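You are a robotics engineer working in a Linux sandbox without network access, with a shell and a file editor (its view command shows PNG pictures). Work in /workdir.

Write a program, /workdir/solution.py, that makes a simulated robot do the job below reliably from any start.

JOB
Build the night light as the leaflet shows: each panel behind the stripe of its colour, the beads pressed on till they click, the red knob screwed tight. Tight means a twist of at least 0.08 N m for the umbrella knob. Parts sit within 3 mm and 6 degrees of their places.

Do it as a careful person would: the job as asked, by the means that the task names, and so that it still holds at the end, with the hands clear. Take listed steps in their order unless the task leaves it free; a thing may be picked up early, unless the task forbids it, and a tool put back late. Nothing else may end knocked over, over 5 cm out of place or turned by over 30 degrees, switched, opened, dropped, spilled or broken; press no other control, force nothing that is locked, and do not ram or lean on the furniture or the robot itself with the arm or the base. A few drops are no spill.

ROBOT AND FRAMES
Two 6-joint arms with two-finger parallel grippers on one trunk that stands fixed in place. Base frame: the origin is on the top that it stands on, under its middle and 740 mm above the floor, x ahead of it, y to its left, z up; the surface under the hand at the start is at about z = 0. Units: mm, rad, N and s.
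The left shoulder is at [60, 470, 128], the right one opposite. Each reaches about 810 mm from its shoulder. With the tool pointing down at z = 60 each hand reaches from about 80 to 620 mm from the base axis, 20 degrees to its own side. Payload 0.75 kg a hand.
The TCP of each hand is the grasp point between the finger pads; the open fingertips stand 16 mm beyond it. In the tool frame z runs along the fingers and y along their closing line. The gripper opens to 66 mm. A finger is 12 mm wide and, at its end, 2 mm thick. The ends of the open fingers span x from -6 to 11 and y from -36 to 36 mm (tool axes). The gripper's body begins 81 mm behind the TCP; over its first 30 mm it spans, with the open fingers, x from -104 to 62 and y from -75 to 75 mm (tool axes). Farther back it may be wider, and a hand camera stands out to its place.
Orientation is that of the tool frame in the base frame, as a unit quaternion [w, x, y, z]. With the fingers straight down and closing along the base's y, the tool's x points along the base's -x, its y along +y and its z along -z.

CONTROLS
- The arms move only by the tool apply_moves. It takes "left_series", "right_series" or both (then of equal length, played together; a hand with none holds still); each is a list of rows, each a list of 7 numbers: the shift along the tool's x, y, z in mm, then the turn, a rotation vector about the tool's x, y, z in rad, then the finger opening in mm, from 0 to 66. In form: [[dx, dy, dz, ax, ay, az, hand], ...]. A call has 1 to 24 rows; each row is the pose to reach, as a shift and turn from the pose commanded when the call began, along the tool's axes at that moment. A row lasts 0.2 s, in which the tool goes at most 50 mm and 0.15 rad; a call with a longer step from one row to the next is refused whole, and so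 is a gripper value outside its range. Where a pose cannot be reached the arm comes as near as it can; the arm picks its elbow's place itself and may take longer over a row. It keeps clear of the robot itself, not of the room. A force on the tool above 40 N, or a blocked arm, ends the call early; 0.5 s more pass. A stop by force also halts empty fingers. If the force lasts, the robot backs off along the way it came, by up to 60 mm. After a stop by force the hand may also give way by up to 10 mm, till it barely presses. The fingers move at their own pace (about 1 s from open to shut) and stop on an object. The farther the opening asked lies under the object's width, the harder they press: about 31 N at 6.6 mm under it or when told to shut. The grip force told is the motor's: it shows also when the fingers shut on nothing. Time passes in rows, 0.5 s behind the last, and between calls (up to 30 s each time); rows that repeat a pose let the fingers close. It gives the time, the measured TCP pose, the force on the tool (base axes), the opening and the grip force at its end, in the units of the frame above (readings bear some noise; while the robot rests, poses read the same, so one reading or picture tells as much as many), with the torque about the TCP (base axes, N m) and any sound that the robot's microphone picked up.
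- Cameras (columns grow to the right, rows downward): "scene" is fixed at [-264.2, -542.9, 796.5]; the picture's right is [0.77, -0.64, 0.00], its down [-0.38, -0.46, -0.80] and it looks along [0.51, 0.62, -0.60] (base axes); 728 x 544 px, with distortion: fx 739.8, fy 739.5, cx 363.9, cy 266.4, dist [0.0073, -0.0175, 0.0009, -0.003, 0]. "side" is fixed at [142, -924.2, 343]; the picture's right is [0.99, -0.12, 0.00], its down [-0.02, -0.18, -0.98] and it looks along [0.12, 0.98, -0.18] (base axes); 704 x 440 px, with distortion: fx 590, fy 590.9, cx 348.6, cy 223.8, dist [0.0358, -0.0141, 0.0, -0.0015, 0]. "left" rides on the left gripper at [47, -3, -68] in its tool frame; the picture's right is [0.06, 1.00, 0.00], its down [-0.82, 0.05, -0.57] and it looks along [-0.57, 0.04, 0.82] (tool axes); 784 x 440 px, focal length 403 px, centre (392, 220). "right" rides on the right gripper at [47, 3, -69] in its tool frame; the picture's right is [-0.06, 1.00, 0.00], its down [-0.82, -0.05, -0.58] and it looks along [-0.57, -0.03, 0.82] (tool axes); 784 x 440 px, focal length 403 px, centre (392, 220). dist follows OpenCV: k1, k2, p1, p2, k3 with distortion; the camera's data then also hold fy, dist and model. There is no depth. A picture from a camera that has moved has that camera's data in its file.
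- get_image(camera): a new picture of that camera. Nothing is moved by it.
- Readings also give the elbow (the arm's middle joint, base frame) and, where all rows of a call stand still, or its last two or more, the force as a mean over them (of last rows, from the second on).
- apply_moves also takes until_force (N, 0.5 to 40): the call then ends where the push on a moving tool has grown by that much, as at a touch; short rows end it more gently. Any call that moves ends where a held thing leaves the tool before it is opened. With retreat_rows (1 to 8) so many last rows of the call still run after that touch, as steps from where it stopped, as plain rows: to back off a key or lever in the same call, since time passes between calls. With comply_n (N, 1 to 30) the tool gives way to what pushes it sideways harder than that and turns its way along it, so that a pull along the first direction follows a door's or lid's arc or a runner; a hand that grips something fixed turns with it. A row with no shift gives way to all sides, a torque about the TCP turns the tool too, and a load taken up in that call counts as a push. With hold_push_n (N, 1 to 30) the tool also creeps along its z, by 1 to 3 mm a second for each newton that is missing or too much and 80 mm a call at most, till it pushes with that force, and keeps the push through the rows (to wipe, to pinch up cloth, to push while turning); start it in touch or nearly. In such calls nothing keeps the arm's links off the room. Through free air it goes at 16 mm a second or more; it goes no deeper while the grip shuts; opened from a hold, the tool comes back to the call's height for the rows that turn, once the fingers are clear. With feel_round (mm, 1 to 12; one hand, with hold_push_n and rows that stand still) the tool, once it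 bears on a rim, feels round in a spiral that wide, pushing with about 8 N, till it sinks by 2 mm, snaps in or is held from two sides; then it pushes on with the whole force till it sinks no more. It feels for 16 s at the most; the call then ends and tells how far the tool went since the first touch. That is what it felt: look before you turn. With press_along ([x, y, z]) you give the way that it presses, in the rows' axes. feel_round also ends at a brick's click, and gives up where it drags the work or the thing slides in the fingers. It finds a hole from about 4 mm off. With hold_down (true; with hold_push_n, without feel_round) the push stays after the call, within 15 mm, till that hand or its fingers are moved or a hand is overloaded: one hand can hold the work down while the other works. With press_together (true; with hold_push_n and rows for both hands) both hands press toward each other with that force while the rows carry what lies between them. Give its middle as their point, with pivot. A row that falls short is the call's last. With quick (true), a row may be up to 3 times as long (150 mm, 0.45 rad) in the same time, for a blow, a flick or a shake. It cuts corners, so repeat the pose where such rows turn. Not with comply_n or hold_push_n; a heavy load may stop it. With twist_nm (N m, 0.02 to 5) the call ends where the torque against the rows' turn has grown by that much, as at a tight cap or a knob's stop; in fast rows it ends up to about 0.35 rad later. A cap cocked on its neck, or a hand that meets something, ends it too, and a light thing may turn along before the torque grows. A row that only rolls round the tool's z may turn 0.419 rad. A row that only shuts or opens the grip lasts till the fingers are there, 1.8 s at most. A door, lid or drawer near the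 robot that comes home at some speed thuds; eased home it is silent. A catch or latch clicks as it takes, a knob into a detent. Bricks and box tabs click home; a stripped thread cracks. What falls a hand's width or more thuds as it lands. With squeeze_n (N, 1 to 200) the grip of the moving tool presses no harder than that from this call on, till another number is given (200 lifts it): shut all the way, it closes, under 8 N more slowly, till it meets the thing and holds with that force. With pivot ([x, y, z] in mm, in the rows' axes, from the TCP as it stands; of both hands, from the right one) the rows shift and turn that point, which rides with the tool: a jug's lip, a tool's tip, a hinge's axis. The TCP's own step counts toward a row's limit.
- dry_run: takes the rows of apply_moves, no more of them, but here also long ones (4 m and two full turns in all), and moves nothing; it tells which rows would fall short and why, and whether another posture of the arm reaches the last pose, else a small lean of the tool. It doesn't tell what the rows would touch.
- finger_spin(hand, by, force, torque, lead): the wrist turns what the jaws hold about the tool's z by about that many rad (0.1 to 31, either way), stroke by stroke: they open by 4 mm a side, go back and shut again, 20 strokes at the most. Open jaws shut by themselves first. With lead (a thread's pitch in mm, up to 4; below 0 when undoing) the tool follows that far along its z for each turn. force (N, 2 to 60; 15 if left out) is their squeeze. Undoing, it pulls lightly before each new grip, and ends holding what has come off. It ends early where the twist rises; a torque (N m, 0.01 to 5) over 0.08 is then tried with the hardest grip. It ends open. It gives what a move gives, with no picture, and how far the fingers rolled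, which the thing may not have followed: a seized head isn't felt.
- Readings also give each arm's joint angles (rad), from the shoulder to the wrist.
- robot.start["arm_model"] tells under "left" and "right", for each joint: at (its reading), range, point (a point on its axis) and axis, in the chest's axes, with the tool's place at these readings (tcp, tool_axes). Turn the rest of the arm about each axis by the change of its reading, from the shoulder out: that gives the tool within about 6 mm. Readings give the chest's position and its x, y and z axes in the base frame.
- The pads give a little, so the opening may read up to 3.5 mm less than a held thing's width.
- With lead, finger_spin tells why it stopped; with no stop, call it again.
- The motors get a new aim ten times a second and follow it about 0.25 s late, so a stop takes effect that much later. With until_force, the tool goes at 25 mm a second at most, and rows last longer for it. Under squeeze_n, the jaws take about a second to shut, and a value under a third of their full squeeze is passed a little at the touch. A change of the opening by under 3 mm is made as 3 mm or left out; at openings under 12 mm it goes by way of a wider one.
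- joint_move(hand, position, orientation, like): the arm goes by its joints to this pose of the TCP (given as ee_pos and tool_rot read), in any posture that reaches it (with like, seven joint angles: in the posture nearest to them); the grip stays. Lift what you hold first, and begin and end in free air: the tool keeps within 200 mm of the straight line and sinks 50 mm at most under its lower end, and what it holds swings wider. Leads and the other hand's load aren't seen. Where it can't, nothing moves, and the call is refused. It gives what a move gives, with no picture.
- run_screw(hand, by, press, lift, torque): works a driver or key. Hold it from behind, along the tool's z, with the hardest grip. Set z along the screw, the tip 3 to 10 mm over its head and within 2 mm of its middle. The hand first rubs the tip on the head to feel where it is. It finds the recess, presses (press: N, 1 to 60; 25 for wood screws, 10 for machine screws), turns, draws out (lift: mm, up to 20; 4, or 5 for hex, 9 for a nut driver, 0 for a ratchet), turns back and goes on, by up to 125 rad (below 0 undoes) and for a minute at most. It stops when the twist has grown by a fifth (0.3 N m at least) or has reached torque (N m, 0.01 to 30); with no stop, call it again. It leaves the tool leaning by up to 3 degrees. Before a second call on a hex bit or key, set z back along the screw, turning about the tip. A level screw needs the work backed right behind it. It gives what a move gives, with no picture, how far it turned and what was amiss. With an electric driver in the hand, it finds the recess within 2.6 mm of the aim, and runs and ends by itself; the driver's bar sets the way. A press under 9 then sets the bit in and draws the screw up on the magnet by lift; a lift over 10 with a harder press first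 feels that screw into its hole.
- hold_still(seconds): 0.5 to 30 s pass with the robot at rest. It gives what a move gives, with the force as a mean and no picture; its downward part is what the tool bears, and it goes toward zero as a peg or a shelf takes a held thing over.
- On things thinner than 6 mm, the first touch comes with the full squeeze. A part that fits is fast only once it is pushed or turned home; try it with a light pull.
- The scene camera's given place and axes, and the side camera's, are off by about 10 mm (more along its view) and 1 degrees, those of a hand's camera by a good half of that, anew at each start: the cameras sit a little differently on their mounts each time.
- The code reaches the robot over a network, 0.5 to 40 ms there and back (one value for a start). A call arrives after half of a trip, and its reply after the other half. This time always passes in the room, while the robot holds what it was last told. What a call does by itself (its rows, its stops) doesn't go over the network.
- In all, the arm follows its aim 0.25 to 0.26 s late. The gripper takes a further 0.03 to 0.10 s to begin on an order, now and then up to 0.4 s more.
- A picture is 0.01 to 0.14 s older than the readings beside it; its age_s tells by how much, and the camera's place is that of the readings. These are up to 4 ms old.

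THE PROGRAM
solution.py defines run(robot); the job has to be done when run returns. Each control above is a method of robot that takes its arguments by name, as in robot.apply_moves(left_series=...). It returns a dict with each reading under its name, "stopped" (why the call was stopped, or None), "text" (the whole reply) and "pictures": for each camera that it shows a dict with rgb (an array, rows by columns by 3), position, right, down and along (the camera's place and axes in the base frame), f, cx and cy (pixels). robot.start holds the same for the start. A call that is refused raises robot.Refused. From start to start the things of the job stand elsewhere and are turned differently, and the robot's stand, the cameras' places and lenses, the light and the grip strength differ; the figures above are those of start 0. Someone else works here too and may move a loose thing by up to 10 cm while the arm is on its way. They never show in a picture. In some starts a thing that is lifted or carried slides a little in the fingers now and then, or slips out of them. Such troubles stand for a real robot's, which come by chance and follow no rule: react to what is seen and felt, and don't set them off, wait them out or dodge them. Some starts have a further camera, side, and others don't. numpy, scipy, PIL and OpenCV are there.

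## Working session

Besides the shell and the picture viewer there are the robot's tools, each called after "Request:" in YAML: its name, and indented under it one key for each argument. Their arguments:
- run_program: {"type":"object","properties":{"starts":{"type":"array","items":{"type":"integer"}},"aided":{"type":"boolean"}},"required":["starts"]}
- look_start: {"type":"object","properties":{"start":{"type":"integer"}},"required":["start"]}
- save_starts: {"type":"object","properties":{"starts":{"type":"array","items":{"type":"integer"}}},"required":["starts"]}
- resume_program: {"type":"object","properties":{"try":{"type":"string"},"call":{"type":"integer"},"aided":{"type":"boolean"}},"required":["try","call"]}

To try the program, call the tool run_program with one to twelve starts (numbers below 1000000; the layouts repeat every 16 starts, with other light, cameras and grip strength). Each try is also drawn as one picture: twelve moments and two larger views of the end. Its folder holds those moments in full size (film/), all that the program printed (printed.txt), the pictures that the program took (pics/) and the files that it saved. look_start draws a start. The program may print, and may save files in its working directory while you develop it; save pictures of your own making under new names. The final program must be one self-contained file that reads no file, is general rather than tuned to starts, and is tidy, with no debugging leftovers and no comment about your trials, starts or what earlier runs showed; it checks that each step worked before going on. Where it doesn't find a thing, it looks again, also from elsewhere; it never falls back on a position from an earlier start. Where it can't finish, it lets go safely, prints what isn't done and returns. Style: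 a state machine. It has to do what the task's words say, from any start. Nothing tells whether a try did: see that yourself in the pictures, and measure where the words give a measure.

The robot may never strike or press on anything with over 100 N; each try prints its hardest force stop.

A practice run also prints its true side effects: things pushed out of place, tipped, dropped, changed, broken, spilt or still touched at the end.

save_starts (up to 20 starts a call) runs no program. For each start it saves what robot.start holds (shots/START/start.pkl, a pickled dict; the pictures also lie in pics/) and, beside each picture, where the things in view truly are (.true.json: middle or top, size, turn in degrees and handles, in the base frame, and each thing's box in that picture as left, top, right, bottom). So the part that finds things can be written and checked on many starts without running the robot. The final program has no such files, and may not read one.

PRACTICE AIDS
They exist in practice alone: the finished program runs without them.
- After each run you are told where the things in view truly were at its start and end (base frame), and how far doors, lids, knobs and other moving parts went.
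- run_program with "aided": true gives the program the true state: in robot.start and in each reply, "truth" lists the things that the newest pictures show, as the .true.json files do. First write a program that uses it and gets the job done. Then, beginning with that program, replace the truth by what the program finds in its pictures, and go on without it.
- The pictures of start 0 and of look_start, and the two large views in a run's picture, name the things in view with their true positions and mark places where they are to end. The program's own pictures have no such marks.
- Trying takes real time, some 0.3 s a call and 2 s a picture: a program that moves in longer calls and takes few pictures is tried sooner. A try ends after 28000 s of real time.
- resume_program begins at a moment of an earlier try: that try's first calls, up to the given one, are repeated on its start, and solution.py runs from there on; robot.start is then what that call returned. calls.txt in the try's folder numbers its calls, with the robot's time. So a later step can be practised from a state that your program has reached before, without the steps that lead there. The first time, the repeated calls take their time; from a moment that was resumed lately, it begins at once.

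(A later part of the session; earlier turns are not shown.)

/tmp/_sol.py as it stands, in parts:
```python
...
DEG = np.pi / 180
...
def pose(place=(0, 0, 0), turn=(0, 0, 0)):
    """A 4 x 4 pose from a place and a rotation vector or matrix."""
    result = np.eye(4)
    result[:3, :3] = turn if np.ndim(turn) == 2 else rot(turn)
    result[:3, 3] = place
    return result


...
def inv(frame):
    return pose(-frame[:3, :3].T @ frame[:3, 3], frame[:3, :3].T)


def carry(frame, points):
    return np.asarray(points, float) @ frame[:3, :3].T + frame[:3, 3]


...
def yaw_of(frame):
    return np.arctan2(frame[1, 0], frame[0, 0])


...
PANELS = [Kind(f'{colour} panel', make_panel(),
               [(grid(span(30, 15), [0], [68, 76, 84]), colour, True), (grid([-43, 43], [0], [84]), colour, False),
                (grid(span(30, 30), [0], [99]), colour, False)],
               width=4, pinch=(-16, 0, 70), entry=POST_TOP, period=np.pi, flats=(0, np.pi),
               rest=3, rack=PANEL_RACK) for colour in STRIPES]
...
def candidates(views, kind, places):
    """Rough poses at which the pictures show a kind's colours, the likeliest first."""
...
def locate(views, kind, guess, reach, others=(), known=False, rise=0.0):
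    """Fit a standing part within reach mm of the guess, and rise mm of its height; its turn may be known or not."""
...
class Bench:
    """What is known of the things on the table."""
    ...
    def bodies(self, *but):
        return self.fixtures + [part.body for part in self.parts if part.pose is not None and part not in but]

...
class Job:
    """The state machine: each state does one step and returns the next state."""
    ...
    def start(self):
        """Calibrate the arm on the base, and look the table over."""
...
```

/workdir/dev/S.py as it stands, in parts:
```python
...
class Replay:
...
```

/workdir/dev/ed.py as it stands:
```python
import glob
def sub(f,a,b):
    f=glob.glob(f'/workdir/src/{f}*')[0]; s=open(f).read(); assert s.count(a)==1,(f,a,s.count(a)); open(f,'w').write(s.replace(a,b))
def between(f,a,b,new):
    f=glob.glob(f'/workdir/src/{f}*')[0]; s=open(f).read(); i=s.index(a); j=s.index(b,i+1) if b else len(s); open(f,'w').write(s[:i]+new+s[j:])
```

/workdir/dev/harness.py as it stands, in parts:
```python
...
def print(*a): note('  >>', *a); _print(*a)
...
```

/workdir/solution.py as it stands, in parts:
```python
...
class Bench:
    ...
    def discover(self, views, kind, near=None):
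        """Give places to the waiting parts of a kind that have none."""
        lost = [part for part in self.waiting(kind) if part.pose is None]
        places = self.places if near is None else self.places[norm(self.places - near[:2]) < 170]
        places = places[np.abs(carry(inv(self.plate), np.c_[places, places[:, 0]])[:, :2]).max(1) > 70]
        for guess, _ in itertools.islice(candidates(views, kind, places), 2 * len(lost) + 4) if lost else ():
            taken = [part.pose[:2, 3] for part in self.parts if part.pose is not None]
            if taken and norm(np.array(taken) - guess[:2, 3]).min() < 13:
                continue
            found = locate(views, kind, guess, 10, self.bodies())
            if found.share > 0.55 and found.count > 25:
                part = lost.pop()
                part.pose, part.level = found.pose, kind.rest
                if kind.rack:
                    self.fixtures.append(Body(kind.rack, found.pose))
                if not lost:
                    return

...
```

```bash
cd /workdir && cat src/70_job*
```

```text
# --------------------------------------------------------------------- job

TIGHT = 0.2     # N m: well over the twist asked for, and far from stripping the thread
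ALL_ROUND = np.arange(24) * 15 * DEG
MOST_TROUBLES, MOST_STEPS = 10, 100     # with one part, before the job is given up


def leaning(yaw, tilt):
    """The pads' frame with the camera looking toward yaw and the fingers leant by tilt, away from it."""
    return hand_pose(0, yaw, rot(Z * yaw) @ Y * -tilt)


def heed(stopped):
    """Treat a stopped move as a trouble."""
    if stopped:
        raise Trouble(f'the move was stopped ({stopped})')


def back_off(kind):
    """How far the hand draws back till its fingertips are well above a part."""
    return max(kind.top - kind.pinch[2] + 14, 55 - kind.pinch[2])


class Job:
    """The state machine: each state does one step and returns the next state."""

    def __init__(self, robot):
        self.robot = robot
        self.arm = Arm(robot, 'left')
        self.bench = None
        self.todo = list(LEAFLET)
        self.part = None            # the part being worked on
        self.grasp = None           # where the hand is to take it, or to have it in its seat
        self.held = None            # its pose in the hand, while it is held
        self.turn = np.eye(4)       # which way round it goes into its seat
        self.shunned = []           # poses of the hand that led to trouble
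        self.tries = self.troubles = self.steps = 0

    def step(self, state):
        """Run a state and return the next: recover after a trouble, give up after too many."""
        self.steps += 1
        try:
            after = state()
        except (Trouble, self.robot.Refused, np.linalg.LinAlgError, cv2.error) as trouble:
            print(f'{self.kind.name if self.todo else "end"}, {state.__name__}: {trouble}')
            self.troubles += 2 if 'force' in str(trouble) else 1
            after = None if state == self.give_up else self.recover
        spent = self.troubles >= MOST_TROUBLES or self.steps >= MOST_STEPS
        return self.give_up if after and spent and after != self.advance else after

    @property
    def kind(self):
        return self.todo[0][0]

    @property
    def load(self):
        return [] if self.held is None else [Body(self.kind.shape, self.arm.hand @ self.held)]

    @property
    def wide(self):
        return min(self.kind.width + 19, OPEN)

    @property
    def gripping(self):
        return self.held is not None and self.arm.gap > self.kind.width - 3.6

    @property
    def held_straight(self):
        return -self.held[2, 2] > np.cos(5 * DEG)

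    @property
    def seat(self):
        """Where the part is aimed: at its seat, and after two misses at one side of it after another."""
        aside = rot(Z * self.tries * 120 * DEG) @ X * self.kind.leeway * (self.tries > 1)
        return shifted(self.bench.seat(*self.todo[0]), aside)

    # Getting about.

    def space(self, opening=0):
        load = None if self.held is None else Body(self.kind.shape, self.held)
        return Space(self.arm, self.bench.bodies(), max(self.arm.gap, opening), load)

    def move(self, *goals, **how):
        heed(self.arm.move(*goals, **how))

    def travel(self, goal, opening=None):
        """Go to a pose by a way that keeps clear of all that is known."""
        way = self.space(opening or 0).route(goal)
        if way is None:
            raise Trouble('there is no free way')
        heed(self.arm.follow(way, opening=opening))
        with contextlib.suppress(self.robot.Refused):
            self.arm.jump(goal)

    def get_clear(self, least):
        """Draw the hand away till there is room round it: straight up with a part, else along the fingers."""
        arm, space = self.arm, self.space()
        ways = [arm.backed(arm.hand, by) if self.held is None else arm.eased(shifted(arm.hand, Z * by))
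                for by in least + np.arange(0, 120, 8)]
        self.move(next((way for way in ways if space.clearance(way) >= 6), ways[0]), stride=12)

    def look_from(self, lookouts, most):
        """Pictures from so many of the lookouts, skipping those that cannot be reached."""
        space = self.space(OPEN)
        for lookout in itertools.islice((hand for hand in lookouts if space.clearance(hand) >= 10), most):
            self.travel(lookout, OPEN)
            yield self.arm.look()

    def best_hand(self, options, part, back, opening, marks=None):
        """Of (pose of the hand, cost, tag) the one that is free, handy and lets the camera see the marks."""
        arm, bodies = self.arm, self.bench.bodies(part)
        space, spin = Space(arm, bodies, opening), arm.polar(arm.hand)[5]
        best = None
        for hand, cost, tag in sorted(options, key=lambda option: option[1]):
            if best and cost >= best[0]:
                break
            if not space.clearance(hand):
                continue
            way = [hand, arm.backed(hand, back / 2), arm.backed(hand, back)]
            clearance = min(10, *map(space.clearance, way))
            if clearance:
                own, elbow = arm.polar(hand)[5], min(arm.posture(stop)[2] for stop in way)
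                cost += 10 / clearance - 1 + 0.15 * abs(own - spin) + 0.1 * own ** 2 + 5 * max(0.95 - elbow, 0)
                cost += 1.5 * sum(stretch(hand, other) < 50 for other in self.shunned)
                cost += 0 if marks is None else 5 * (1 - share_in_sight(way[1], marks, bodies))
                if not best or cost < best[0]:
                    best = cost, hand, tag
        return best

    def plan_grasp(self, part):
        """The best way to take a part as (cost, pose of the hand, part); None if there is none."""
        kind = part.kind
        options = []
        for yaw, tilt in itertools.product(kind.flats if len(kind.flats) else ALL_ROUND, span(kind.tilt, 10 * DEG)):
            pinch = rot(Z * yaw) @ kind.pinch
            cost = 4 * np.tan(abs(tilt)) + (kind is ROOF) * np.cos(2 * yaw) ** 2
            options.append((part.pose @ pose(pinch) @ leaning(yaw, tilt) @ inv(PADS), cost, part))
        marks = carry(part.pose, kind.shape.skin[::9] * [1, 1, 0.8] + 4 * Z)
        return self.best_hand(options, part, back_off(kind), self.wide, marks)

    # The part in the hand.

    def hand_at(self, height):
        """Where the hand has the part that high over its seat."""
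        return shifted(self.seat, Z * height) @ self.turn @ inv(self.held)

    def off_seat(self):
        """How far the part in the hand is from its seat."""
        return carry(self.arm.hand, self.held[:3, 3]) - self.seat[:3, 3]

    def check_load(self, view):
        """See how the part lies in the fingers now."""
        if not self.gripping:
            raise Trouble('the part is not in the fingers')
        bodies = [Body(shape, inv(view.hand) @ frame) for shape, frame in self.bench.bodies()]
        before, self.held = self.held, locate_held(view.seen_from(view.hand), self.kind.shape, self.held, bodies).pose
        if stretch(before, self.held) > 8:
            self.grasp = None
            raise Trouble('the part has shifted in the fingers')

    def sight_seat(self):
        """Look at the part in the fingers and at its seat."""
        view = self.arm.look()
        self.check_load(view)
        self.bench.review(view, *self.todo[0], self.load)

    def lower_to(self, height):
        """Lower the part till it is that high over its seat; tells whether it got there."""
        for push in (0, 7):
            self.arm.move(self.hand_at(height), stride=4, push=push)
            self.part.fast = self.kind is BEAD and 'snap' in self.arm.sounds
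            if self.part.fast:
                return True
            self.sight_seat()
            short = self.off_seat()[2] - max(height, self.kind.perch)
            if short < 1:
                break
        return short < (1.5 if self.kind is KNOB else 2.5) and norm(self.off_seat()[:2]) < 5

    def slide_to(self, height):
        """The same for a panel, which needs no push, and whose posts sway and must not be gone after.

        Near the top it is moved from side to side, so that a post it has pushed aside falls back onto its edge.
        """
        self.arm.move(self.hand_at(height), stride=4)
        self.check_load(self.arm.look())
        off = self.off_seat()
        if off[2] - max(height, 0) > 2.5 or norm(off[:2]) > 5:
            return False
        if POST_TOP - 22 < height < POST_TOP - 8:
            self.move(*[shifted(self.hand_at(height), self.seat[:3, 1] * by) for by in (2.4, -2.4, 0)], stride=1.4)
        return True

    def hand_over(self, slot=None):
        """The part is to stay where the hand has it now."""
        part = self.part
        part.pose, self.held, self.tries = self.arm.hand @ self.held, None, 0
        part.slot, part.level = slot, part.kind.rest if slot is None else PLATE_TOP + part.kind.level + part.kind.perch

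    def let_go(self, slot=None):
        """Ease off, open the fingers and draw them back."""
        self.move(self.arm.hand)
        self.hand_over(slot)
        self.arm.grip(self.wide)
        self.move(self.arm.backed(self.arm.hand, back_off(self.kind)), stride=14)

    def ways_round(self):
        """The turns about its axis that leave the part as good as it was."""
        free = self.kind is KNOB or not self.kind.period
        yaws = ALL_ROUND if free else np.arange(0, 2 * np.pi - 0.01, self.kind.period)
        return [upright((0, 0, 0), yaw) for yaw in yaws]

    def knob_height(self):
        """See how high the knob stands over its seat; None if it is not to be seen on the stud."""
        knob, seat = self.part, self.bench.seat(KNOB, 0)
        halfway = shifted(seat, Z * KNOB.perch / 2)
        found = locate([self.arm.look()], KNOB, halfway, 3.6, self.bench.bodies(knob), rise=4.8)
        if found.share < 0.5:
            return None
        knob.pose, knob.level = found.pose, found.pose[2, 3]
        return knob.level - seat[2, 3]

    def tamp(self, bead):
        """Bear down on a bead with the shut fingertips, harder and harder, till it clicks."""
        arm = self.arm

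        def over(yaw):
            return hand_pose(carry(bead.pose, Z * BEAD.top), yaw) @ inv(TIPS)

        options = [(over(yaw), 0, yaw) for yaw in ALL_ROUND]
        best = self.best_hand(options, bead, 25, 0, carry(bead.pose, ring(8, 9, 8)))
        if not best:
            raise Trouble('the bead cannot be reached')
        self.travel(shifted(best[1], Z * 25), 0)
        self.bench.refit([arm.look()], bead)
        hand = over(best[2])
        for _ in range(3):
            self.move(shifted(hand, Z * 8), shifted(hand, Z * 2.5), stride=5)
            if norm(arm.hand[:2, 3] - hand[:2, 3]) < 1.2:
                break
        arm.sounds.clear()
        for push in (4, 14, 19, 24, 29):
            stopped = arm.move(hand, push=push)
            bead.fast = 'snap' in arm.sounds
            if stopped or bead.fast or arm.hand[2, 3] < hand[2, 3] - 4:
                break
        self.move(shifted(hand, Z * 28), stride=8)

    # The states.

    def start(self):
        """Calibrate the arm on the base, and look the table over."""
        park(Arm(self.robot, 'right'))
        plate, views = calibrate(self.arm)
        self.bench = Bench(plate, self.arm.shoulder)
        for lookout in lookouts(self.arm)[1:7][::-1]:
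            self.move(lookout)
            views.append(self.arm.look())
        for kind in (POST, *PANELS, LIGHT, ROOF, KNOB, BEAD):
            self.bench.discover(views, kind)
        return self.choose

    def choose(self):
        """Pick the handiest part of the kind that comes next; first one that sits badly in the seat."""
        parts = [part for part in self.bench.waiting(self.kind) if part.pose is not None]
        if not parts:
            return self.seek
        parts = [part for part in parts if part.level != self.kind.rest] or parts
        plans = [plan for plan in map(self.plan_grasp, parts) if plan]
        if not plans:
            for part in parts:
                part.lose(part.pose)
            raise Trouble('the part cannot be reached')
        _, self.grasp, self.part = min(plans, key=lambda plan: plan[0])
        return self.approach

    def seek(self):
        """Look for the part where it was last, then all over the table."""
        arm, views = self.arm, []
        near = [self.look_from(around(arm.hand, hint * [1, 1, 0], 280), 2) for hint in self.bench.hints(self.kind)]
        far = sorted(lookouts(arm), key=lambda hand: stretch(hand, arm.hand))
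        for view in itertools.chain(*near, self.look_from(far, len(far))):
            views.append(view)
            self.bench.discover(views, self.kind)
            if any(part.pose is not None for part in self.bench.waiting(self.kind)):
                return self.choose
        self.troubles += 3
        raise Trouble('the part is nowhere to be seen')

    def approach(self):
        """Go over the part and see whether it is still there."""
        part, before = self.part, self.part.pose
        self.travel(self.arm.backed(self.grasp, back_off(self.kind)), self.wide)
        view = self.arm.look()
        found = locate([view], self.kind, before, 4, self.bench.bodies(part), known=True)
        if found.share < 0.5:
            part.lose(before)
            self.shunned.append(self.grasp)
            self.bench.discover([view], self.kind, part.last)
            return self.choose
        part.pose = found.pose
        self.bench.follow(view)
        self.grasp = found.pose @ inv(before) @ self.grasp
        if part.pose is None or not Space(self.arm, self.bench.bodies(part), self.wide).clearance(self.grasp):
            return self.choose
        return self.take

    def take(self):
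        """Put the fingers round the part, shut them, lift it and see that it came along."""
        part, arm = self.part, self.arm
        relative = inv(part.pose) @ self.grasp
        self.move(arm.backed(self.grasp, 8), stride=20)
        if self.bench.refit([arm.look()], part) < 0.4:
            part.lose(part.pose)
            raise Trouble('the part is not between the fingers')
        for _ in range(2):
            goal = arm.backed(part.pose @ relative, 1)
            self.move(goal, stride=4)
            if norm(arm.hand[:3, 3] - goal[:3, 3]) < 1.5:
                break
        self.bench.refit([arm.look()], part)
        arm.grip(0)
        view = arm.look()
        held = inv(view.hand) @ part.pose
        self.held = shifted(held, -Y * held[1, 3])
        self.bench.vacate(part)
        arm.sounds.clear()
        self.check_load(view)
        self.get_clear(22)
        self.check_load(arm.look())
        return self.bring

    def bring(self):
        """Choose which way round the part goes in, and carry it over its seat."""
        kind, options, self.tries = self.kind, [], 0
        hover = kind.entry + 14 + (PIN_TOP - POST_TOP) * (kind in PANELS)
        for self.turn in self.ways_round():
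            if self.arm.posture(self.hand_at(hover)) is not None:
                options.append((self.hand_at(kind.perch), 0, self.turn))
        marks = carry(self.seat, ring(kind.radius, 3, 12))
        best = self.best_hand(options, None, back_off(kind), self.wide, marks)
        if not best or (kind is KNOB and not self.held_straight):
            self.troubles += 1
            return self.set_down
        _, self.grasp, self.turn = best
        self.travel(self.hand_at(hover))
        self.sight_seat()
        return self.line_up

    def set_down(self):
        """Stand the part on a free place from which it can be taken afresh."""
        arm, kind, space = self.arm, self.kind, self.space()
        options = []
        for place in self.bench.free_places(kind):
            if again := self.plan_grasp(Part(kind, place)):
                cost = 3 * again[0] + abs(arm.polar(place)[0] - 400) / 50
                stands = [place @ turn for turn in self.ways_round()]
                options += [(shifted(stand, Z * 2) @ inv(self.held), cost, stand) for stand in stands]
        options = [option for option in options if kind.rack or space.margin(option[0]) >= 6]
        best = self.best_hand(options, None, back_off(kind), self.wide)
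        if not best:
            raise Trouble('there is no place to put the part down')
        self.travel(arm.backed(best[1], 25))
        self.check_load(arm.look())
        self.move(shifted(best[2], -Z) @ inv(self.held), stride=4)
        self.let_go()
        return self.choose

    def line_up(self):
        """Bring the part just over its seat."""
        entry = self.kind.entry
        for _ in range(4):
            self.move(self.hand_at(entry + 8), stride=6)
            self.move(self.hand_at(entry + 2.5), stride=3)
            self.sight_seat()
            if norm(self.off_seat()[:2]) < self.kind.leeway:
                break
        return self.insert

    def insert(self):
        """Lower the part by stages; where it sticks, lift it and line it up again."""
        kind = self.kind
        lower_to = self.slide_to if kind in PANELS else self.lower_to
        heights = {max(kind.entry - depth, kind.perch - 1) for depth in (4, 10, 20, 50, 100)}
        for height in sorted(heights, reverse=True):
            if not (self.part.fast or lower_to(height)):
                self.tries += 1
                if self.tries > 4:
                    raise Trouble('the part does not go in')
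                self.move(shifted(self.arm.hand, Z * (kind.entry + 8 - self.off_seat()[2])), stride=8)
                return self.line_up
        if kind is KNOB and self.held_straight:
            self.hand_over(0)
            return self.screw
        self.let_go(self.todo[0][1])
        return self.inspect

    def inspect(self):
        """See that the part stayed in its seat when it was let go; in doubt, look from other sides too."""
        part, kind = self.part, self.kind
        sides = self.look_from(around(self.arm.hand, carry(part.pose, Z * 0.8 * kind.top), 200), 3)
        for view in itertools.chain([self.arm.look()], sides):
            self.bench.review(view, *self.todo[0])
            seat = upright(self.bench.seat(*self.todo[0])[:3, 3] + Z * kind.perch, yaw_of(part.pose))
            found = locate_over(view, kind, seat, self.bench.bodies(part))
            off = found.pose[:3, 3] - seat[:3, 3]
            sits = found.share > 0.5 and norm(off[:2]) < 2.5 and abs(off[2]) < 3 and lean_of(found.pose) < 4 * DEG
            if kind in PANELS and self.bench.splayed(view, part):
                break
            if sits or part.fast:
                part.pose = found.pose if sits and kind is not POST else seat
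                return {BEAD: self.press, KNOB: self.regrip}.get(kind, self.advance)
        if found.share < 0.5:
            part.lose(seat)
            raise Trouble('the part is not in its seat')
        part.pose, part.level, part.slot = found.pose, found.pose[2, 3], None
        raise Trouble('the part does not sit right')

    def press(self):
        """Press a bead that sits on its pin, unless it has clicked already."""
        bead = self.part
        bead.fast = bead.fast or 'snap' in self.arm.sounds
        if not bead.fast and self.tries < 3:
            self.tries += 1
            self.tamp(bead)
            if not bead.fast:
                return self.inspect
        bead.level = PLATE_TOP + BEAD.level
        return self.advance

    def regrip(self):
        """Put the open fingers round the knob from straight above."""
        arm, knob = self.arm, self.part

        def round_it():
            hands = [hand_pose(carry(knob.pose, Z * 22), yaw_of(knob.pose) + flat) for flat in KNOB.flats]
            return min(hands, key=lambda hand: abs(arm.polar(hand)[5]))

        if norm(arm.hand[:3, 3] - round_it()[:3, 3]) > 15:
            self.travel(shifted(round_it(), Z * 35), self.wide)
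            if self.knob_height() is None:
                knob.lose(knob.pose)
                raise Trouble('the knob is not on the stud')
        self.move(shifted(round_it(), Z * 8), stride=10)
        arm.jump(shifted(round_it(), Z * 6))
        self.move(round_it(), stride=3)
        return self.screw

    def screw(self):
        """Give the knob a few turns; it is done when it is tight and down on the roof."""
        arm = self.arm
        self.tries += 1
        if self.tries > 16:
            print('The knob does not get tight.')
            return self.give_up
        self.part.fast = True
        tight, height = arm.spin(3, TIGHT), self.knob_height()
        if height is None:
            raise Trouble('the knob is not to be seen between the fingers')
        if tight and height < 2:
            arm.jump(shifted(arm.hand, Z * 6))
            self.get_clear(35)
            return self.advance
        if tight:
            arm.spin(-1, 2 * TIGHT)
            self.knob_height()
        return self.regrip

    def advance(self):
        """Go on to the leaflet's next part."""
        self.todo.pop(0)
        self.part, self.grasp, self.shunned = None, None, []
        self.troubles = self.steps = 0
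        return self.choose if self.todo else self.finish

    def finish(self):
        """Press once more on any bead that did not click, and take the hand away."""
        beads = [self.bench.fitted(BEAD, slot) for slot in range(4)]
        for bead in beads:
            if not bead.fast:
                self.tamp(bead)
        self.travel(lookouts(self.arm)[8], OPEN)
        print('The night light is built.' if all(bead.fast for bead in beads) else 'Not done: a bead did not click.')
        return None

    def recover(self):
        """Get the hand clear, then go on from what it still holds."""
        arm, part = self.arm, self.part
        if self.bench is None:
            return self.start
        if self.grasp is not None:
            self.shunned.append(self.grasp)
        if self.held is not None:
            arm.grip(0)
            if not self.gripping:
                part.lose(arm.hand)
                self.held = None
        self.get_clear(25)
        if self.held is not None:
            self.check_load(arm.look())
            return self.bring
        if not self.todo:
            return self.finish
        if part and part.slot is not None:
            return self.regrip if part.kind is KNOB and part.fast else self.inspect
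        if part and part.pose is not None and part.level == part.kind.rest:
            part.lose(part.pose)
        return self.choose

    def give_up(self):
        """Put down what the hand holds, on a free place or else where it is, and take the hand away."""
        print('Not done:', ', '.join(kind.name for kind, _ in self.todo) or 'a bead may not have clicked')
        if self.held is not None:
            with contextlib.suppress(Trouble, self.robot.Refused):
                self.set_down()
        if self.held is not None:
            space, hand = self.space(), self.arm.hand
            while space.clearance(shifted(hand, -Z * 3)):
                hand = shifted(hand, -Z * 3)
            self.arm.move(hand, stride=10)
            self.let_go()
        if self.bench is not None:
            self.get_clear(40)
        return None


def run(robot):
    job = Job(robot)
    state = job.start
    while state:
        state = job.step(state)
```

```bash
cd /workdir && cat src/25_parts.py src/35_colour.py src/37_finder.py
```

```text
# ------------------------------------------------------------------- parts

WOOD = np.array([220, 175, 120.0])
DARKER, LIGHTER = (-1, -1, -1), (1, 1, 1)
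STRIPES = {'blue': (60, 100, 200), 'green': (80, 165, 70), 'yellow': (228, 200, 60), 'pink': (235, 150, 185)}
PLATE_TOP, POCKET_DEPTH = 18.0, 12.0
CORNER = 42.0
POST_TOP, PIN_TOP = 90.0, 107.0
ROOF_THICKNESS, BOSS_TOP, STUD_TOP, PITCH = 6.0, 21.0, 30.0, 1.0


def make_plate():
    """The base; its frame is on the top face, with x toward the blue stripe."""
    shape = Shape()
    for k, colour in enumerate(STRIPES.values()):
        turn = upright((0, 0, 0), k * QUARTER)
        shape.line(*carry(turn, [(60, -52, -0.9), (60, 52, -0.9)]), (Z, Z), turn[:3, 0], LIGHTER, Shape.MARK, 3)
        shape.mark(carry(turn, rectangle(49, -28, 57, 28, 0.15)), np.log(colour / WOOD), 2)
        shape.mark(carry(turn, rectangle(35.8, 35.8, 48.2, 48.2, -1)), DARKER, 2)
    return shape.mark(ring(20.65, 0, 48), DARKER)


def make_post():
    """Its frame is on the shoulder above the tenon."""
    shape = Shape()
    rib = np.vstack([box((2.43, 2.43, 0), (9.12, 9.12, 89.07)), rectangle(3.37, 3.37, 8.18, 8.18, POST_TOP)])
    for corners in four_times(rib):
        shape.solid(corners, crease=30 * DEG)
    shape.solid(box((-4.3, -4.3, 0), (4.3, 4.3, 89)))
    shape.solid(turned((3.05, 89), (3.05, 104), (1.4, PIN_TOP + 0.1), sides=20))
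    return shape.solid(np.vstack([box((-6, -6, -11), (6, 6, 0)), rectangle(-5, -5, 5, 5, -12)])).done()


def make_panel():
    """Seen edge on, only its short edges tell how it hangs; so they count several times."""
    foot = rectangle(-33.45, -2.05, 33.45, 2.05, 0)
    shape = Shape().solid(np.vstack([box((-36.45, -2.05, 3), (36.45, 2.05, 89)), foot]))
    shape.edges = np.repeat(shape.edges, np.where(np.abs(shape.edges[:, 4]) > 0.9, 5, 1), 0)
    return shape


def make_light():
    shape = Shape().solid(turned((17, 0), (19, 2), (19, 26.4), (17, 28.4)))
    return shape.solid(turned((5.5, 28.4), (6.4, 33), (3, 41)), tone=(0.6, 0.4, -1)).done()


def make_roof():
    shape = Shape().solid(np.vstack([ring(6.5, z, centre=corner) for corner in grid([-53.5, 53.5], [-53.5, 53.5])
                                     for z in (0, ROOF_THICKNESS)]))
    for corner in grid([-CORNER, CORNER], [-CORNER, CORNER]):
        shape.mark(ring(3.75, ROOF_THICKNESS, 16, corner), DARKER)
    shape.solid(turned((12, ROOF_THICKNESS), (12, BOSS_TOP - 1), (11, BOSS_TOP)))
    shape.solid(turned((2.9, BOSS_TOP), (2.9, 29), (1.8, STUD_TOP), sides=16), tone=(-1, 0, 1)).done()
    return shape.band(ring(12.05, ROOF_THICKNESS + 0.05), DARKER).band(ring(12, BOSS_TOP - 1.05), LIGHTER)


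def make_bead():
    shape = Shape((-1, 0.2, 0.2)).solid(turned((7.95, 0), (7.95, 12.4), (7.63, 14), (4.1, 17.45)))
    return shape.mark(ring(4.1, 17.45, 16), (0, 0, 0))


def make_knob():
    """Its frame has the corners of the umbrella on its axes."""
    canopy = turned((23, 10), (22, 18), (16, 25), (6, 29), sides=8)
    shape = Shape((1, -0.5, -0.5)).solid(canopy, crease=25 * DEG).solid(turned((10, 0), (10, 10)))
    return shape.solid(turned((1.6, 29), (1.6, 35), sides=12), tone=(0, 0, 0)).done()


PLATE = make_plate()


def block(half_x, half_y, low, high):
    return Shape().solid(box((-half_x, -half_y, low), (half_x, half_y, high)), False)


JIG = block(73, 73, -18, -9).solid(box((-60, -60, -9), (60, 60, -1.8)), False)
POST_RACK, PANEL_RACK = block(26, 26, -16, -0.7), block(49, 22, -3, 9)
TRUNK = Shape().solid(turned((55, 0), (55, 110)), False).solid(turned((32, 110), (32, 600)), False)
ARM_FOOT = Shape().solid(turned((105, 0), (105, 14)), False).solid(turned((65, 14), (65, 170)), False)


@dataclasses.dataclass(eq=False)
class Kind:
    """A kind of part, and how it is found, held and fitted."""

    name: str
    shape: Shape
    signs: list             # points at which it shows a colour, or must not show it
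    width: float            # between the fingers
    pinch: tuple            # where the pads take it
    entry: float            # how far above its seat it first meets it
    leeway: float = 0.8     # how far off to the side it may then be
    perch: float = 0.0      # how far above its seat it stays till it is pressed or screwed home
    level: float = 0.0      # the height of its seat over the base
    period: float = 0.0     # the turn after which it looks the same; 0 if it is round
    flats: tuple = ()       # the turns of the hand that put the pads on faces; any if empty
    tilt: float = 0.0       # how far the hand may lean in taking it
    rest: float = 0.0       # the height of its frame where it waits
    rack: Shape = None      # the piece of rack that it waits in

    @property
    def radius(self):
        return norm(self.shape.corners[:, :2]).max()

    @property
    def top(self):
        return self.shape.corners[:, 2].max()


POST = Kind('post', make_post(),
            [(np.vstack([ring(6, 88, 4), ring(4, 70, 4), [(0, 0, 98)]]), 'timber', True),
             (np.vstack([ring(5, 20, 4), ring(5, 45, 4)]), 'timber', True),
             (np.vstack([ring(20, 100, 8), ring(6, 122, 3)]), 'wood', False)],
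            width=18, pinch=(0, 0, 50), entry=12, period=QUARTER, flats=np.arange(4) * QUARTER,
            rest=16, rack=POST_RACK)
PANELS = [Kind(f'{colour} panel', make_panel(),
               [(grid(span(30, 15), [0], [68, 76, 84]), colour, True), (grid([-43, 43], [0], [84]), colour, False),
                (grid(span(30, 30), [0], [99]), colour, False)],
               width=4, pinch=(-16, 0, 70), entry=POST_TOP, period=np.pi, flats=(0, np.pi),
               rest=3, rack=PANEL_RACK) for colour in STRIPES]
LIGHT = Kind('light', make_light(), [(ring(2.5, 34, 4), 'flame', True), (ring(14, 27, 8), 'pale', True)],
             width=38, pinch=(0, 0, 21), entry=POCKET_DEPTH, leeway=1.3, level=-POCKET_DEPTH, tilt=20 * DEG)
ROOF = Kind('roof', make_roof(),
            [(np.vstack(four_times(grid([53], [-53, -25, 0, 25], [6]))), 'wood', True), (ring(25, 6, 8), 'wood', True),
             (np.vstack(four_times(grid([70], [-45, 0, 45], [0]))), 'wood', False)],
            width=24, pinch=(0, 0, 15), entry=PIN_TOP - POST_TOP, leeway=1.2,
            level=POST_TOP, period=QUARTER, tilt=50 * DEG)
BEAD = Kind('bead', make_bead(), [(ring(4, 9, 6), 'teal', True), (ring(19, 9, 8), 'teal', False)],
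            width=16, pinch=(0, 0, 12), entry=PIN_TOP - POST_TOP - ROOF_THICKNESS, leeway=1.1, perch=1.3,
            level=POST_TOP + ROOF_THICKNESS, tilt=40 * DEG)
KNOB = Kind('knob', make_knob(), [(ring(16, 18, 8), 'red', True), (ring(34, 18, 8), 'red', False)],
            width=42.5, pinch=(-3.5, 0, 13), entry=STUD_TOP - BOSS_TOP, leeway=1.0, perch=6.0,
            level=POST_TOP + BOSS_TOP, period=np.pi / 4, flats=(np.arange(8) + 0.5) * np.pi / 4, tilt=40 * DEG)

OPEN = 66.0
PADS = pose((3.5, 0, 9))
TIPS = pose((3.7, 0, 14.75))
CAMERA_PLACE = np.array([47.0, -3.0, -69.0])


def make_finger(side):
    """One finger in the tool's frame, with the jaws shut."""
    flip = np.array([1.0, side, 1.0])
    shape = Shape()
    shape.solid(flip * np.vstack([rectangle(-1.3, 0, 8.8, 1.7, 14.75), rectangle(-17.6, 4.4, 17.3, 21.5, -30)]), False)
    shape.solid(flip * np.vstack([rectangle(-17.6, 4.4, 17.3, 21.5, -30), rectangle(-26, 5, 20, 27, -37),
                                  rectangle(-31, 6, 29, 28, -49), rectangle(-27, 6, 30, 28, -81)]), False)
    for start, end, out in (((8.76, -0.07, 14.75), (-1.33, -0.07, 14.75), -Y),
                            ((8.58, 1.72, 14.75), (14.41, 14.98, -15), X + Y),
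                            ((-1.33, -0.07, 14.75), (-17.57, 4.42, -30), -X - Y)):
        eye = unit(CAMERA_PLACE)
        shape.line(flip * start, flip * end, (eye, eye), unit(flip * out), DARKER, Shape.MARK, 1.5)
    return shape


FINGERS = {side: make_finger(side) for side in (-1, 1)}
PALM = np.vstack([grid(np.linspace(-104, 62, 30), span(75, 5), [-81]), grid(np.linspace(35, 70, 8), span(20, 5), [-55]),
                  turned((45, -120), (45, -160), (45, -200), sides=24)])


def fingers_at(hand, gap):
    return [Body(shape, hand @ pose(Y * side * gap / 2)) for side, shape in FINGERS.items()]


def finger_outline(gap):
    """The edges of both fingers that the hand's camera sees."""
    shape = Shape()
    for finger, frame in fingers_at(np.eye(4), gap):
        shape.edges = np.vstack([shape.edges, finger.edges + np.r_[frame[:3, 3], np.zeros(16)]])
    return shape


# ------------------------------------------------------------ finding things

# Each colour's hue and hue tolerance (degrees) and its range of saturation.
HUES = {'wood': (33, 11, 0.16, 0.68), 'timber': (31, 10, 0.33, 0.8), 'flame': (44, 12, 0.14, 0.6),
        'yellow': (50, 12, 0.58, 1), 'green': (108, 32, 0.33, 1), 'teal': (174, 16, 0.4, 1), 'blue': (218, 20, 0.42, 1),
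        'pink': (335, 16, 0.2, 0.8), 'red': (0, 10, 0.48, 1), 'pale': (0, 181, -1, 0.14)}


def colour_masks(view):
    """Which pixels have which colour, judged against the grey of the table."""
    some = view.image[::6, ::6].reshape(-1, 3)
    plain = some[(some.max(1) > 60) & (np.ptp(some, axis=1) < 0.25 * some.max(1))]
    grey = np.median(plain, 0) if len(plain) > 50 else np.full(3, 150.0)
    hue, saturation, value = cv2.split(cv2.cvtColor((view.image / grey).astype(np.float32), cv2.COLOR_RGB2HSV))
    masks = {name: (np.abs(wrap(hue - centre, 360)) < width) & (low < saturation) & (saturation <= high)
             & (value > 0.14) for name, (centre, width, low, high) in HUES.items()}
    red, green, blue = cv2.split(view.image)
    masks['wood'] &= value > 0.55
    masks['wood'] |= (red > 245) & (green > blue + 8) & (blue > 110)    # in bright light its hue is lost
    masks['timber'] &= value > 0.3
    masks['pale'] &= value > 0.85
    return masks


def mask_dark_fingers(view):
    """Before the camera's seat is known, the fingers are told by their colour."""
    dark = (view.image.max(2) < 55) & (np.ptp(view.image, axis=2) < 13)
    square = np.ones((9, 9), np.uint8)
    view.usable = cv2.dilate(cv2.morphologyEx(dark.astype(np.uint8), cv2.MORPH_OPEN, square), square) == 0
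    view.blockers = []
    return view


def spot_plate(view):
    """A rough pose of the base from the colours of its stripes."""
    masks = colour_masks(view)
    spots = dict(zip(STRIPES, four_times(grid([53], span(24, 8), [0]))))
    spots['wood'] = np.vstack(four_times(grid([32], [-20, 0, 20], [0])))
    wood = np.argwhere(masks['wood'][::3, ::3])[:, ::-1] * 3
    places = np.unique((view.on_level(wood, PLATE_TOP) / 5).round(), axis=0) * 5
    places = places[norm(places - view.camera[:3, 3]) < 600]
    if not len(places):
        return np.eye(4)
    yaws = np.arange(48) * np.pi / 24
    worth = np.zeros((len(yaws), len(places)))
    for name, points in spots.items():
        mask = cv2.GaussianBlur(cv2.dilate(masks[name].astype(np.float32), np.ones((7, 7))), (0, 0), 2)
        for row, yaw in zip(worth, yaws):
            row += view.sample(mask, view.project(places[:, None] + points @ rot(Z * yaw).T)).mean(1) / len(spots)
    turn, place = np.unravel_index(worth.argmax(), worth.shape)
    return upright((*places[place, :2], PLATE_TOP), yaws[turn])


def sight_plate(view, guess, reach):
    """Fit the base in one picture whose camera pose is only roughly known."""
    start = search([view], PLATE, guess, twist_grid(x=(reach, 1.5), y=(reach, 1.5)), 3)
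    return fit([view], PLATE, start, np.r_[30, 30, 30, 0.1, 0.1, 0.1], reaches=(12, 8, 5, 3, 2, 1.5))


def vote(views, signs, places, yaw=0.0):
    """For each place, how well the pictures that show it agree with a kind's colours."""
    votes, voters = np.zeros(len(places)), np.full(len(places), 0.3)
    for view, first in itertools.product(views, range(0, len(places), 20000)):
        lot = slice(first, first + 20000)
        worth, shown = 1.0, True
        for points, colour, wanted in signs:
            pixels = view.project(places[lot, None] + points @ rot(Z * yaw).T)
            clear = view.sample(view.colours['clear'], pixels).mean(1)
            share = view.sample(view.colours[colour], pixels).mean(1) / (clear + 1)
            worth = worth * (share if wanted else 1 - share)
            shown = shown & (clear > 128) if wanted else shown
        votes[lot] += worth * shown
        voters[lot] += shown
    return votes / voters


def candidates(views, kind, places):
    """Rough poses at which the pictures show a kind's colours, the likeliest first."""
    places = np.c_[places, np.full(len(places), kind.rest)]
    points, colour, _ = kind.signs[0]
    places = places[vote(views, [(ring(4, points[:, 2].mean(), 3), colour, True)], places) > 0.08]
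    if not len(places):
        return
    yaws = np.arange(0, kind.period - 0.01, 10 * DEG) if kind.radius > 30 else [0.0]
    worth = np.array([vote(views, kind.signs, places, yaw) for yaw in yaws])
    while worth.max() > 0.22:
        turn, place = np.unravel_index(worth.argmax(), worth.shape)
        yield upright(places[place], yaws[turn]), worth.max()
        worth[:, norm(places - places[place]) < max(kind.radius, 15)] = 0


def nearest_views(views, shape, frame, count):
    """The pictures that show a thing best."""
    points = carry(frame, shape.corners[::len(shape.corners) // 20 + 1])
    worth = [view.sees(points).mean() ** 2 / norm(view.camera[:3, 3] - frame[:3, 3]) for view in views]
    return [views[k] for k in np.argsort(worth)[::-1][:count] if worth[k] > 0]


def locate(views, kind, guess, reach, others=(), known=False, rise=0.0):
    """Fit a standing part within reach mm of the guess, and rise mm of its height; its turn may be known or not."""
    views = nearest_views(views, kind.shape, guess, 6)
    if not views:
        return Fit(guess, 0.0, 0, np.zeros((6, 6)))
    pixel = min(norm(view.camera[:3, 3] - guess[:3, 3]) / view.focal for view in views)
    large = kind.radius > 30
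    count = int(kind.period / min(10 * pixel / kind.radius, 15 * DEG) + 0.99)
    turns = [0.0] if known or large or not count else np.arange(count) * kind.period / count
    twists = twist_grid(x=(reach, 1.2), y=(reach, 1.2), z=(rise, 1.2), rz=((0.06 if known else 0.18) * large, 0.03))
    spread = np.r_[3, 3, 1, 0.006, 0.006, 0.15 * bool(kind.period)]
    near, wide = (5, 3, 2, 1.5, 1.5), (10, 6, 3, 2, 1.5, 1.5)
    starts = [(search(views, kind.shape, guess @ pose(turn=Z * turn), twists, max(1.0, 0.8 / pixel), others), near)
              for turn in turns]
    starts += [(guess, near), (guess, wide)] if known else []
    fits = [fit(views, kind.shape, start, spread, others, reaches) for start, reaches in starts]
    return max(fits, key=lambda found: found.share)


def locate_over(view, kind, seat, others):
    """Fit a part that should be in its seat, but may be stuck above it."""
    turn = 0.02 * bool(kind.period)
    seated = fit([view], kind.shape, seat, [1, 1, 0.8, 0.005, 0.005, turn], others, (8, 4, 2.5, 1.5))
    start = search([view], kind.shape, shifted(seat, Z * 7), twist_grid(x=(3, 1), y=(3, 1), z=(9, 1)), 1.5, others)
    free = fit([view], kind.shape, start, [2, 2, 2, 0.03, 0.03, 2 * turn], others, (5, 3, 2, 1.5))
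    return free if free.share > seated.share + 0.1 else seated


def locate_held(view, shape, held, others):
    """Fit a part between the pads, all in the hand's frame: as it was, or swayed, or slid along its axis and turned."""
    axes = pose(PADS[:3, 3], rot(Y * np.arctan2(-held[0, 2], -held[2, 2])))
    options = [(fit([view], shape, held, [0.05, 0.3, 0.05, 0.008, 0.001, 0.008], others, (2.5, 1.5), PADS), 0),
               (fit([view], shape, held, [0.05, 1, 0.15, 0.03, 0.002, 0.03], others, (12, 8, 4, 2.5, 1.5), PADS), 0.04)]
    for slide, turn in ((0, 0), (4, 0.06), (8, 0.16), (14, 0.4)):
        if max(found.share for found, _ in options) < 0.9:
            start = search([view], shape, held, twist_grid(z=(slide, 0.4), ry=(turn, 0.01)), 1.5, others, axes, 0.12)
            found = fit([view], shape, start, [0.3, 1, 0.5, 0.03, 0.02, 0.03], others, (6, 4, 2.5, 1.5), axes)
            change = untwist(inv(axes) @ found.pose @ inv(held) @ axes)
            options.append((found, 0.08 + 0.008 * norm(change[:3]) + 0.4 * abs(change[4])))
    return max(options, key=lambda option: option[0].share - option[1])[0]
```

```bash
cd /workdir && cat dev/t62.py dev/t64.py dev/sum.sh dev/build.py
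```

```text
from S import *
import S
name=sys.argv[1]; kind=KINDS[sys.argv[2]]
job=Job(Replay(name)); keep={}
plain=Bench.discover
def disc(self,views,k,near=None):
    if k is kind:
        keep['views']=list(views); places=self.places; places = places[np.abs(carry(inv(self.plate), np.c_[places, places[:, 0]])[:, :2]).max(1) > 70]
        for g,w in itertools.islice(candidates(views,k,places),6):
            f=locate(views,k,g,10,self.bodies()); print(g[:3,3],yaw_of(g)/DEG,w,f.pose[:3,3],f.share,f.count)
    plain(self,views,k,near)
Bench.discover=disc
job.start()
V=nearest_views(keep['views'],kind.shape,upright(eval(sys.argv[3])),6)
ims=[]
for v in V: ims+=[v.image.astype('u1'),np.dstack([v.colours[kind.signs[0][1]]]*3)]
sheet([cv2.resize(i,None,fx=.55,fy=.55) for i in ims],4)
# the survey, replayed with other exposure
from S import *
import S,re
plain=S.pic_of
for arg in sys.argv[1:]:
    name,gain=arg.split(':'); gain=np.array(eval(gain),float)
    S.pic_of=lambda r:{**plain(r),'rgb':np.clip(plain(r)['rgb']*gain,0,255).astype('u1')}
    job=Job(Replay(name))
    try: job.start()
    except (Trouble,ReplayEnd) as e: print(arg,'FAILED',e); continue
    ref=load_state(name,'*_choose').bench; known=[(p.kind,p.pose[:2,3]) for p in ref.parts if p.pose is not None]
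    print(arg,'missing',[p.kind.name for p in job.bench.parts if p.pose is None],'new',[(p.kind.name,p.pose[:2,3].round()) for p in job.bench.parts if p.pose is not None and not any(k is p.kind and norm(q-p.pose[:2,3])<4 for k,q in known)],flush=True)
#!/bin/bash
for r in /workdir/runs/$1*; do echo $(basename $r) $(grep -E "^== " $r/trace.txt | awk '{if(p=="approach"&&$5!="take"||p=="insert"&&$5=="line_up"||$5=="seek"||$5=="set_down"||p=="press"&&$5=="inspect")printf "%s:%s:%s>%s ",$2,$6,p,$5; if($5=="screw")n++; p=$5}END{print "spins",n}'); done
"""build.py            final build
build.py dev [stop=N] [resume=RUN:CALL] [files]"""
import glob,sys,os,base64
def source(): return ''.join(open(f).read() for f in sorted(glob.glob('/workdir/src/*.py')))
if __name__=='__main__':
    s=source()
    for a in sys.argv[1:]:
        if a=='dev': s+=open('/workdir/dev/harness.py').read()
        elif a.startswith('stop='): s+=f'\n_STOP=lambda job,name: len(LEAFLET)-len(job.todo)>={a[5:]}\n'
        elif a.startswith('resume='):
            run,call=a[7:].split(':'); f=sorted(glob.glob(f'/workdir/runs/{run}*/states/{call}*.pkl' if '_' in call else f'/workdir/runs/{run}*/states/{call}_*.pkl'),key=os.path.getmtime)[0]; print(f)
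            s+=f'\n_RESUME=({base64.b64encode(open(f,"rb").read())!r},{call.split("_")[0]})\n'
        else: s+='\n\n'+open(a).read()
    open('/workdir/solution.py','w').write(s)
    compile(s,'solution.py','exec'); print(len(s.splitlines()),'lines')
```

```bash
cd /workdir/dev && export OMP_NUM_THREADS=1 OPENBLAS_NUM_THREADS=1 && cat > t65.py <<'EOF'
from S import *
import S
for arg in sys.argv[1:]:
    job=Job(Replay(arg))
    plain=Bench.discover
    def disc(self,views,k,near=None):
        if k in PANELS:
            places=self.places; places = places[np.abs(carry(inv(self.plate), np.c_[places, places[:, 0]])[:, :2]).max(1) > 70]
            for g,w in itertools.islice(candidates(views,k,places),2):
                f=locate(views,k,g,10,self.bodies()); h=locate(views,k,f.pose,10,self.bodies())
                print(arg,k.name,g[:2,3],round(yaw_of(g)/DEG),round(w,2),'|',f.pose[:2,3].round(1),round(yaw_of(f.pose)/DEG,1),round(f.share,2),f.count,'|',h.pose[:2,3].round(1),round(yaw_of(h.pose)/DEG,1),round(h.share,2),flush=True)
        plain(self,views,k,near)
    Bench.discover=disc
    try: job.start()
    except (Trouble,ReplayEnd) as e: print(arg,'FAILED',e)
    Bench.discover=plain
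EOF
ls ../runs | grep -E "start(46|61)$"; (python3 t65.py 025_start61 033_start97 > /tmp/a.txt 2>&1 &) ; python3 t65.py $(ls ../runs | grep -E "start46$" | tail -1) 033_start98; sleep 5; cat /tmp/a.txt
```

```text
023_start46
024_start46
025_start61
024_start46 blue panel [328. 408.] 90 0.67 | [330.2 406.1] 88.8 0.54 589 | [330.5 406.1] 89.0 0.66
024_start46 blue panel [320. 372.] 60 0.39 | [317.5 363.9] 64.9 0.27 623 | [313.6 355.5] 58.9 0.27
024_start46 green panel [244. 404.] 90 0.69 | [245.3 407. ] 89.2 0.67 589 | [245.3 407. ] 89.2 0.68
024_start46 green panel [248. 444.] 60 0.32 | [248.1 445.2] 66.8 0.25 416 | [250.8 435.1] 79.8 0.22
024_start46 yellow panel [284. 400.] 90 0.74 | [287.7 407.1] 89.2 0.65 718 | [287.7 407.2] 89.2 0.66
024_start46 yellow panel [292. 436.] 90 0.33 | [287.1 426.8] 91.7 0.37 715 | [290.3 417.8] 83.4 0.35
024_start46 pink panel [372. 412.] 90 0.73 | [372.7 406.3] 89.1 0.82 726 | [372.8 406.3] 89.1 0.82
024_start46 pink panel [364. 376.] 60 0.38 | [355.6 364.3] 65.2 0.37 481 | [357.  363.3] 68.2 0.36
033_start98 blue panel [308. 460.] 90 0.65 | [312.7 465.4] 91.6 0.62 542 | [312.9 465.4] 91.6 0.63
033_start98 blue panel [280. 432.] 20 0.37 | [275.6 419.8] 10.5 0.31 495 | [276.7 414.5] 1.2 0.36
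033_start98 green panel [224. 460.] 90 0.57 | [227.6 463.4] 91.1 0.66 527 | [227.8 463.6] 91.1 0.65
033_start98 green panel [232. 500.] 60 0.28 | [220.7 496.6] 70.9 0.35 410 | [226.4 497.8] 69.2 0.39
033_start98 yellow panel [268. 460.] 90 0.84 | [268.7 464.7] 91.9 0.64 548 | [268.5 464.7] 92.0 0.65
033_start98 yellow panel [268. 500.] 100 0.44 | [269.2 489.5] 111.7 0.29 538 | [261.7 480.8] 114.7 0.34
033_start98 pink panel [352. 464.] 90 0.66 | [354.2 465.5] 90.5 0.73 622 | [354.4 465.5] 90.6 0.74
033_start98 pink panel [344. 428.] 60 0.4 | [340.1 420.5] 64.5 0.39 505 | [342.8 419. ] 69.6 0.38
025_start61 blue panel [312. 408.] 80 0.58 | [312.4 416.3] 90.7 0.54 645 | [312.6 416.3] 90.7 0.55
025_start61 blue panel [296. 372.] 60 0.31 | [292.5 371.3] 51.4 0.29 641 | [297.5 367.5] 62.1 0.29
025_start61 green panel [224. 412.] 90 0.76 | [227.5 413.8] 91.0 0.65 523 | [227.5 413.7] 91.0 0.66
025_start61 green panel [232. 452.] 60 0.39 | [220.4 446.8] 69.4 0.21 447 | [222.  435.7] 70.0 0.33
025_start61 yellow panel [268. 412.] 90 0.6 | [269.4 415.8] 90.9 0.63 751 | [269.2 415.7] 90.9 0.62
025_start61 yellow panel [260. 372.] 70 0.4 | [266.5 362.8] 79.9 0.28 308 | [269.7 372.6] 90.7 0.33
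025_start61 pink panel [352. 420.] 90 0.62 | [353.9 417.3] 90.4 0.68 838 | [354.6 418.1] 90.8 0.76
025_start61 pink panel [344. 384.] 60 0.32 | [341.8 378.6] 66.4 0.31 582 | [341.3 365.6] 65.3 0.34
033_start97 blue panel [320. 404.] 90 0.66 | [323.3 408.5] 89.7 0.56 575 | [323.6 408.5] 89.7 0.55
033_start97 blue panel [328. 440.] 90 0.33 | [321.8 443.3] 90.9 0.26 566 | [321.8 432.9] 90.4 0.23
033_start97 green panel [236. 408.] 90 0.61 | [238.7 407.6] 89.7 0.65 604 | [239. 408.] 89.6 0.64
033_start97 green panel [240. 448.] 90 0.26 | [245.2 438.4] 80.8 0.23 551 | [247.8 426.5] 91.9 0.34
033_start97 yellow panel [276. 404.] 90 0.79 | [280.6 408.4] 90.1 0.73 703 | [280.6 408.4] 90.2 0.73
033_start97 yellow panel [272. 364.] 70 0.38 | [275.7 357.6] 78.6 0.32 474 | [278.8 361.9] 84.8 0.28
033_start97 pink panel [364. 412.] 90 0.61 | [365.  408.3] 89.6 0.81 679 | [365.1 408.3] 89.6 0.81
033_start97 pink panel [356. 376.] 60 0.35 | [351.4 365.4] 64.0 0.28 465 | [350.3 350.8] 64.2 0.33
```

```bash
cd /workdir/dev && python3 - <<'EOF'
from ed import *
sub('60',"if found.share > 0.55 and found.count > 25:\n                part = lost.pop()","if found.share > (0.48 if kind in PANELS else 0.55) and found.count > 25:\n                part = lost.pop()")
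EOF
cd /workdir && python3 dev/build.py dev && rm -rf keep/src_034 && cp -r src keep/src_034 && grep -n "0.48 if" solution.py
```

```text
2073 lines
1330:            if found.share > (0.48 if kind in PANELS else 0.55) and found.count > 25:
```

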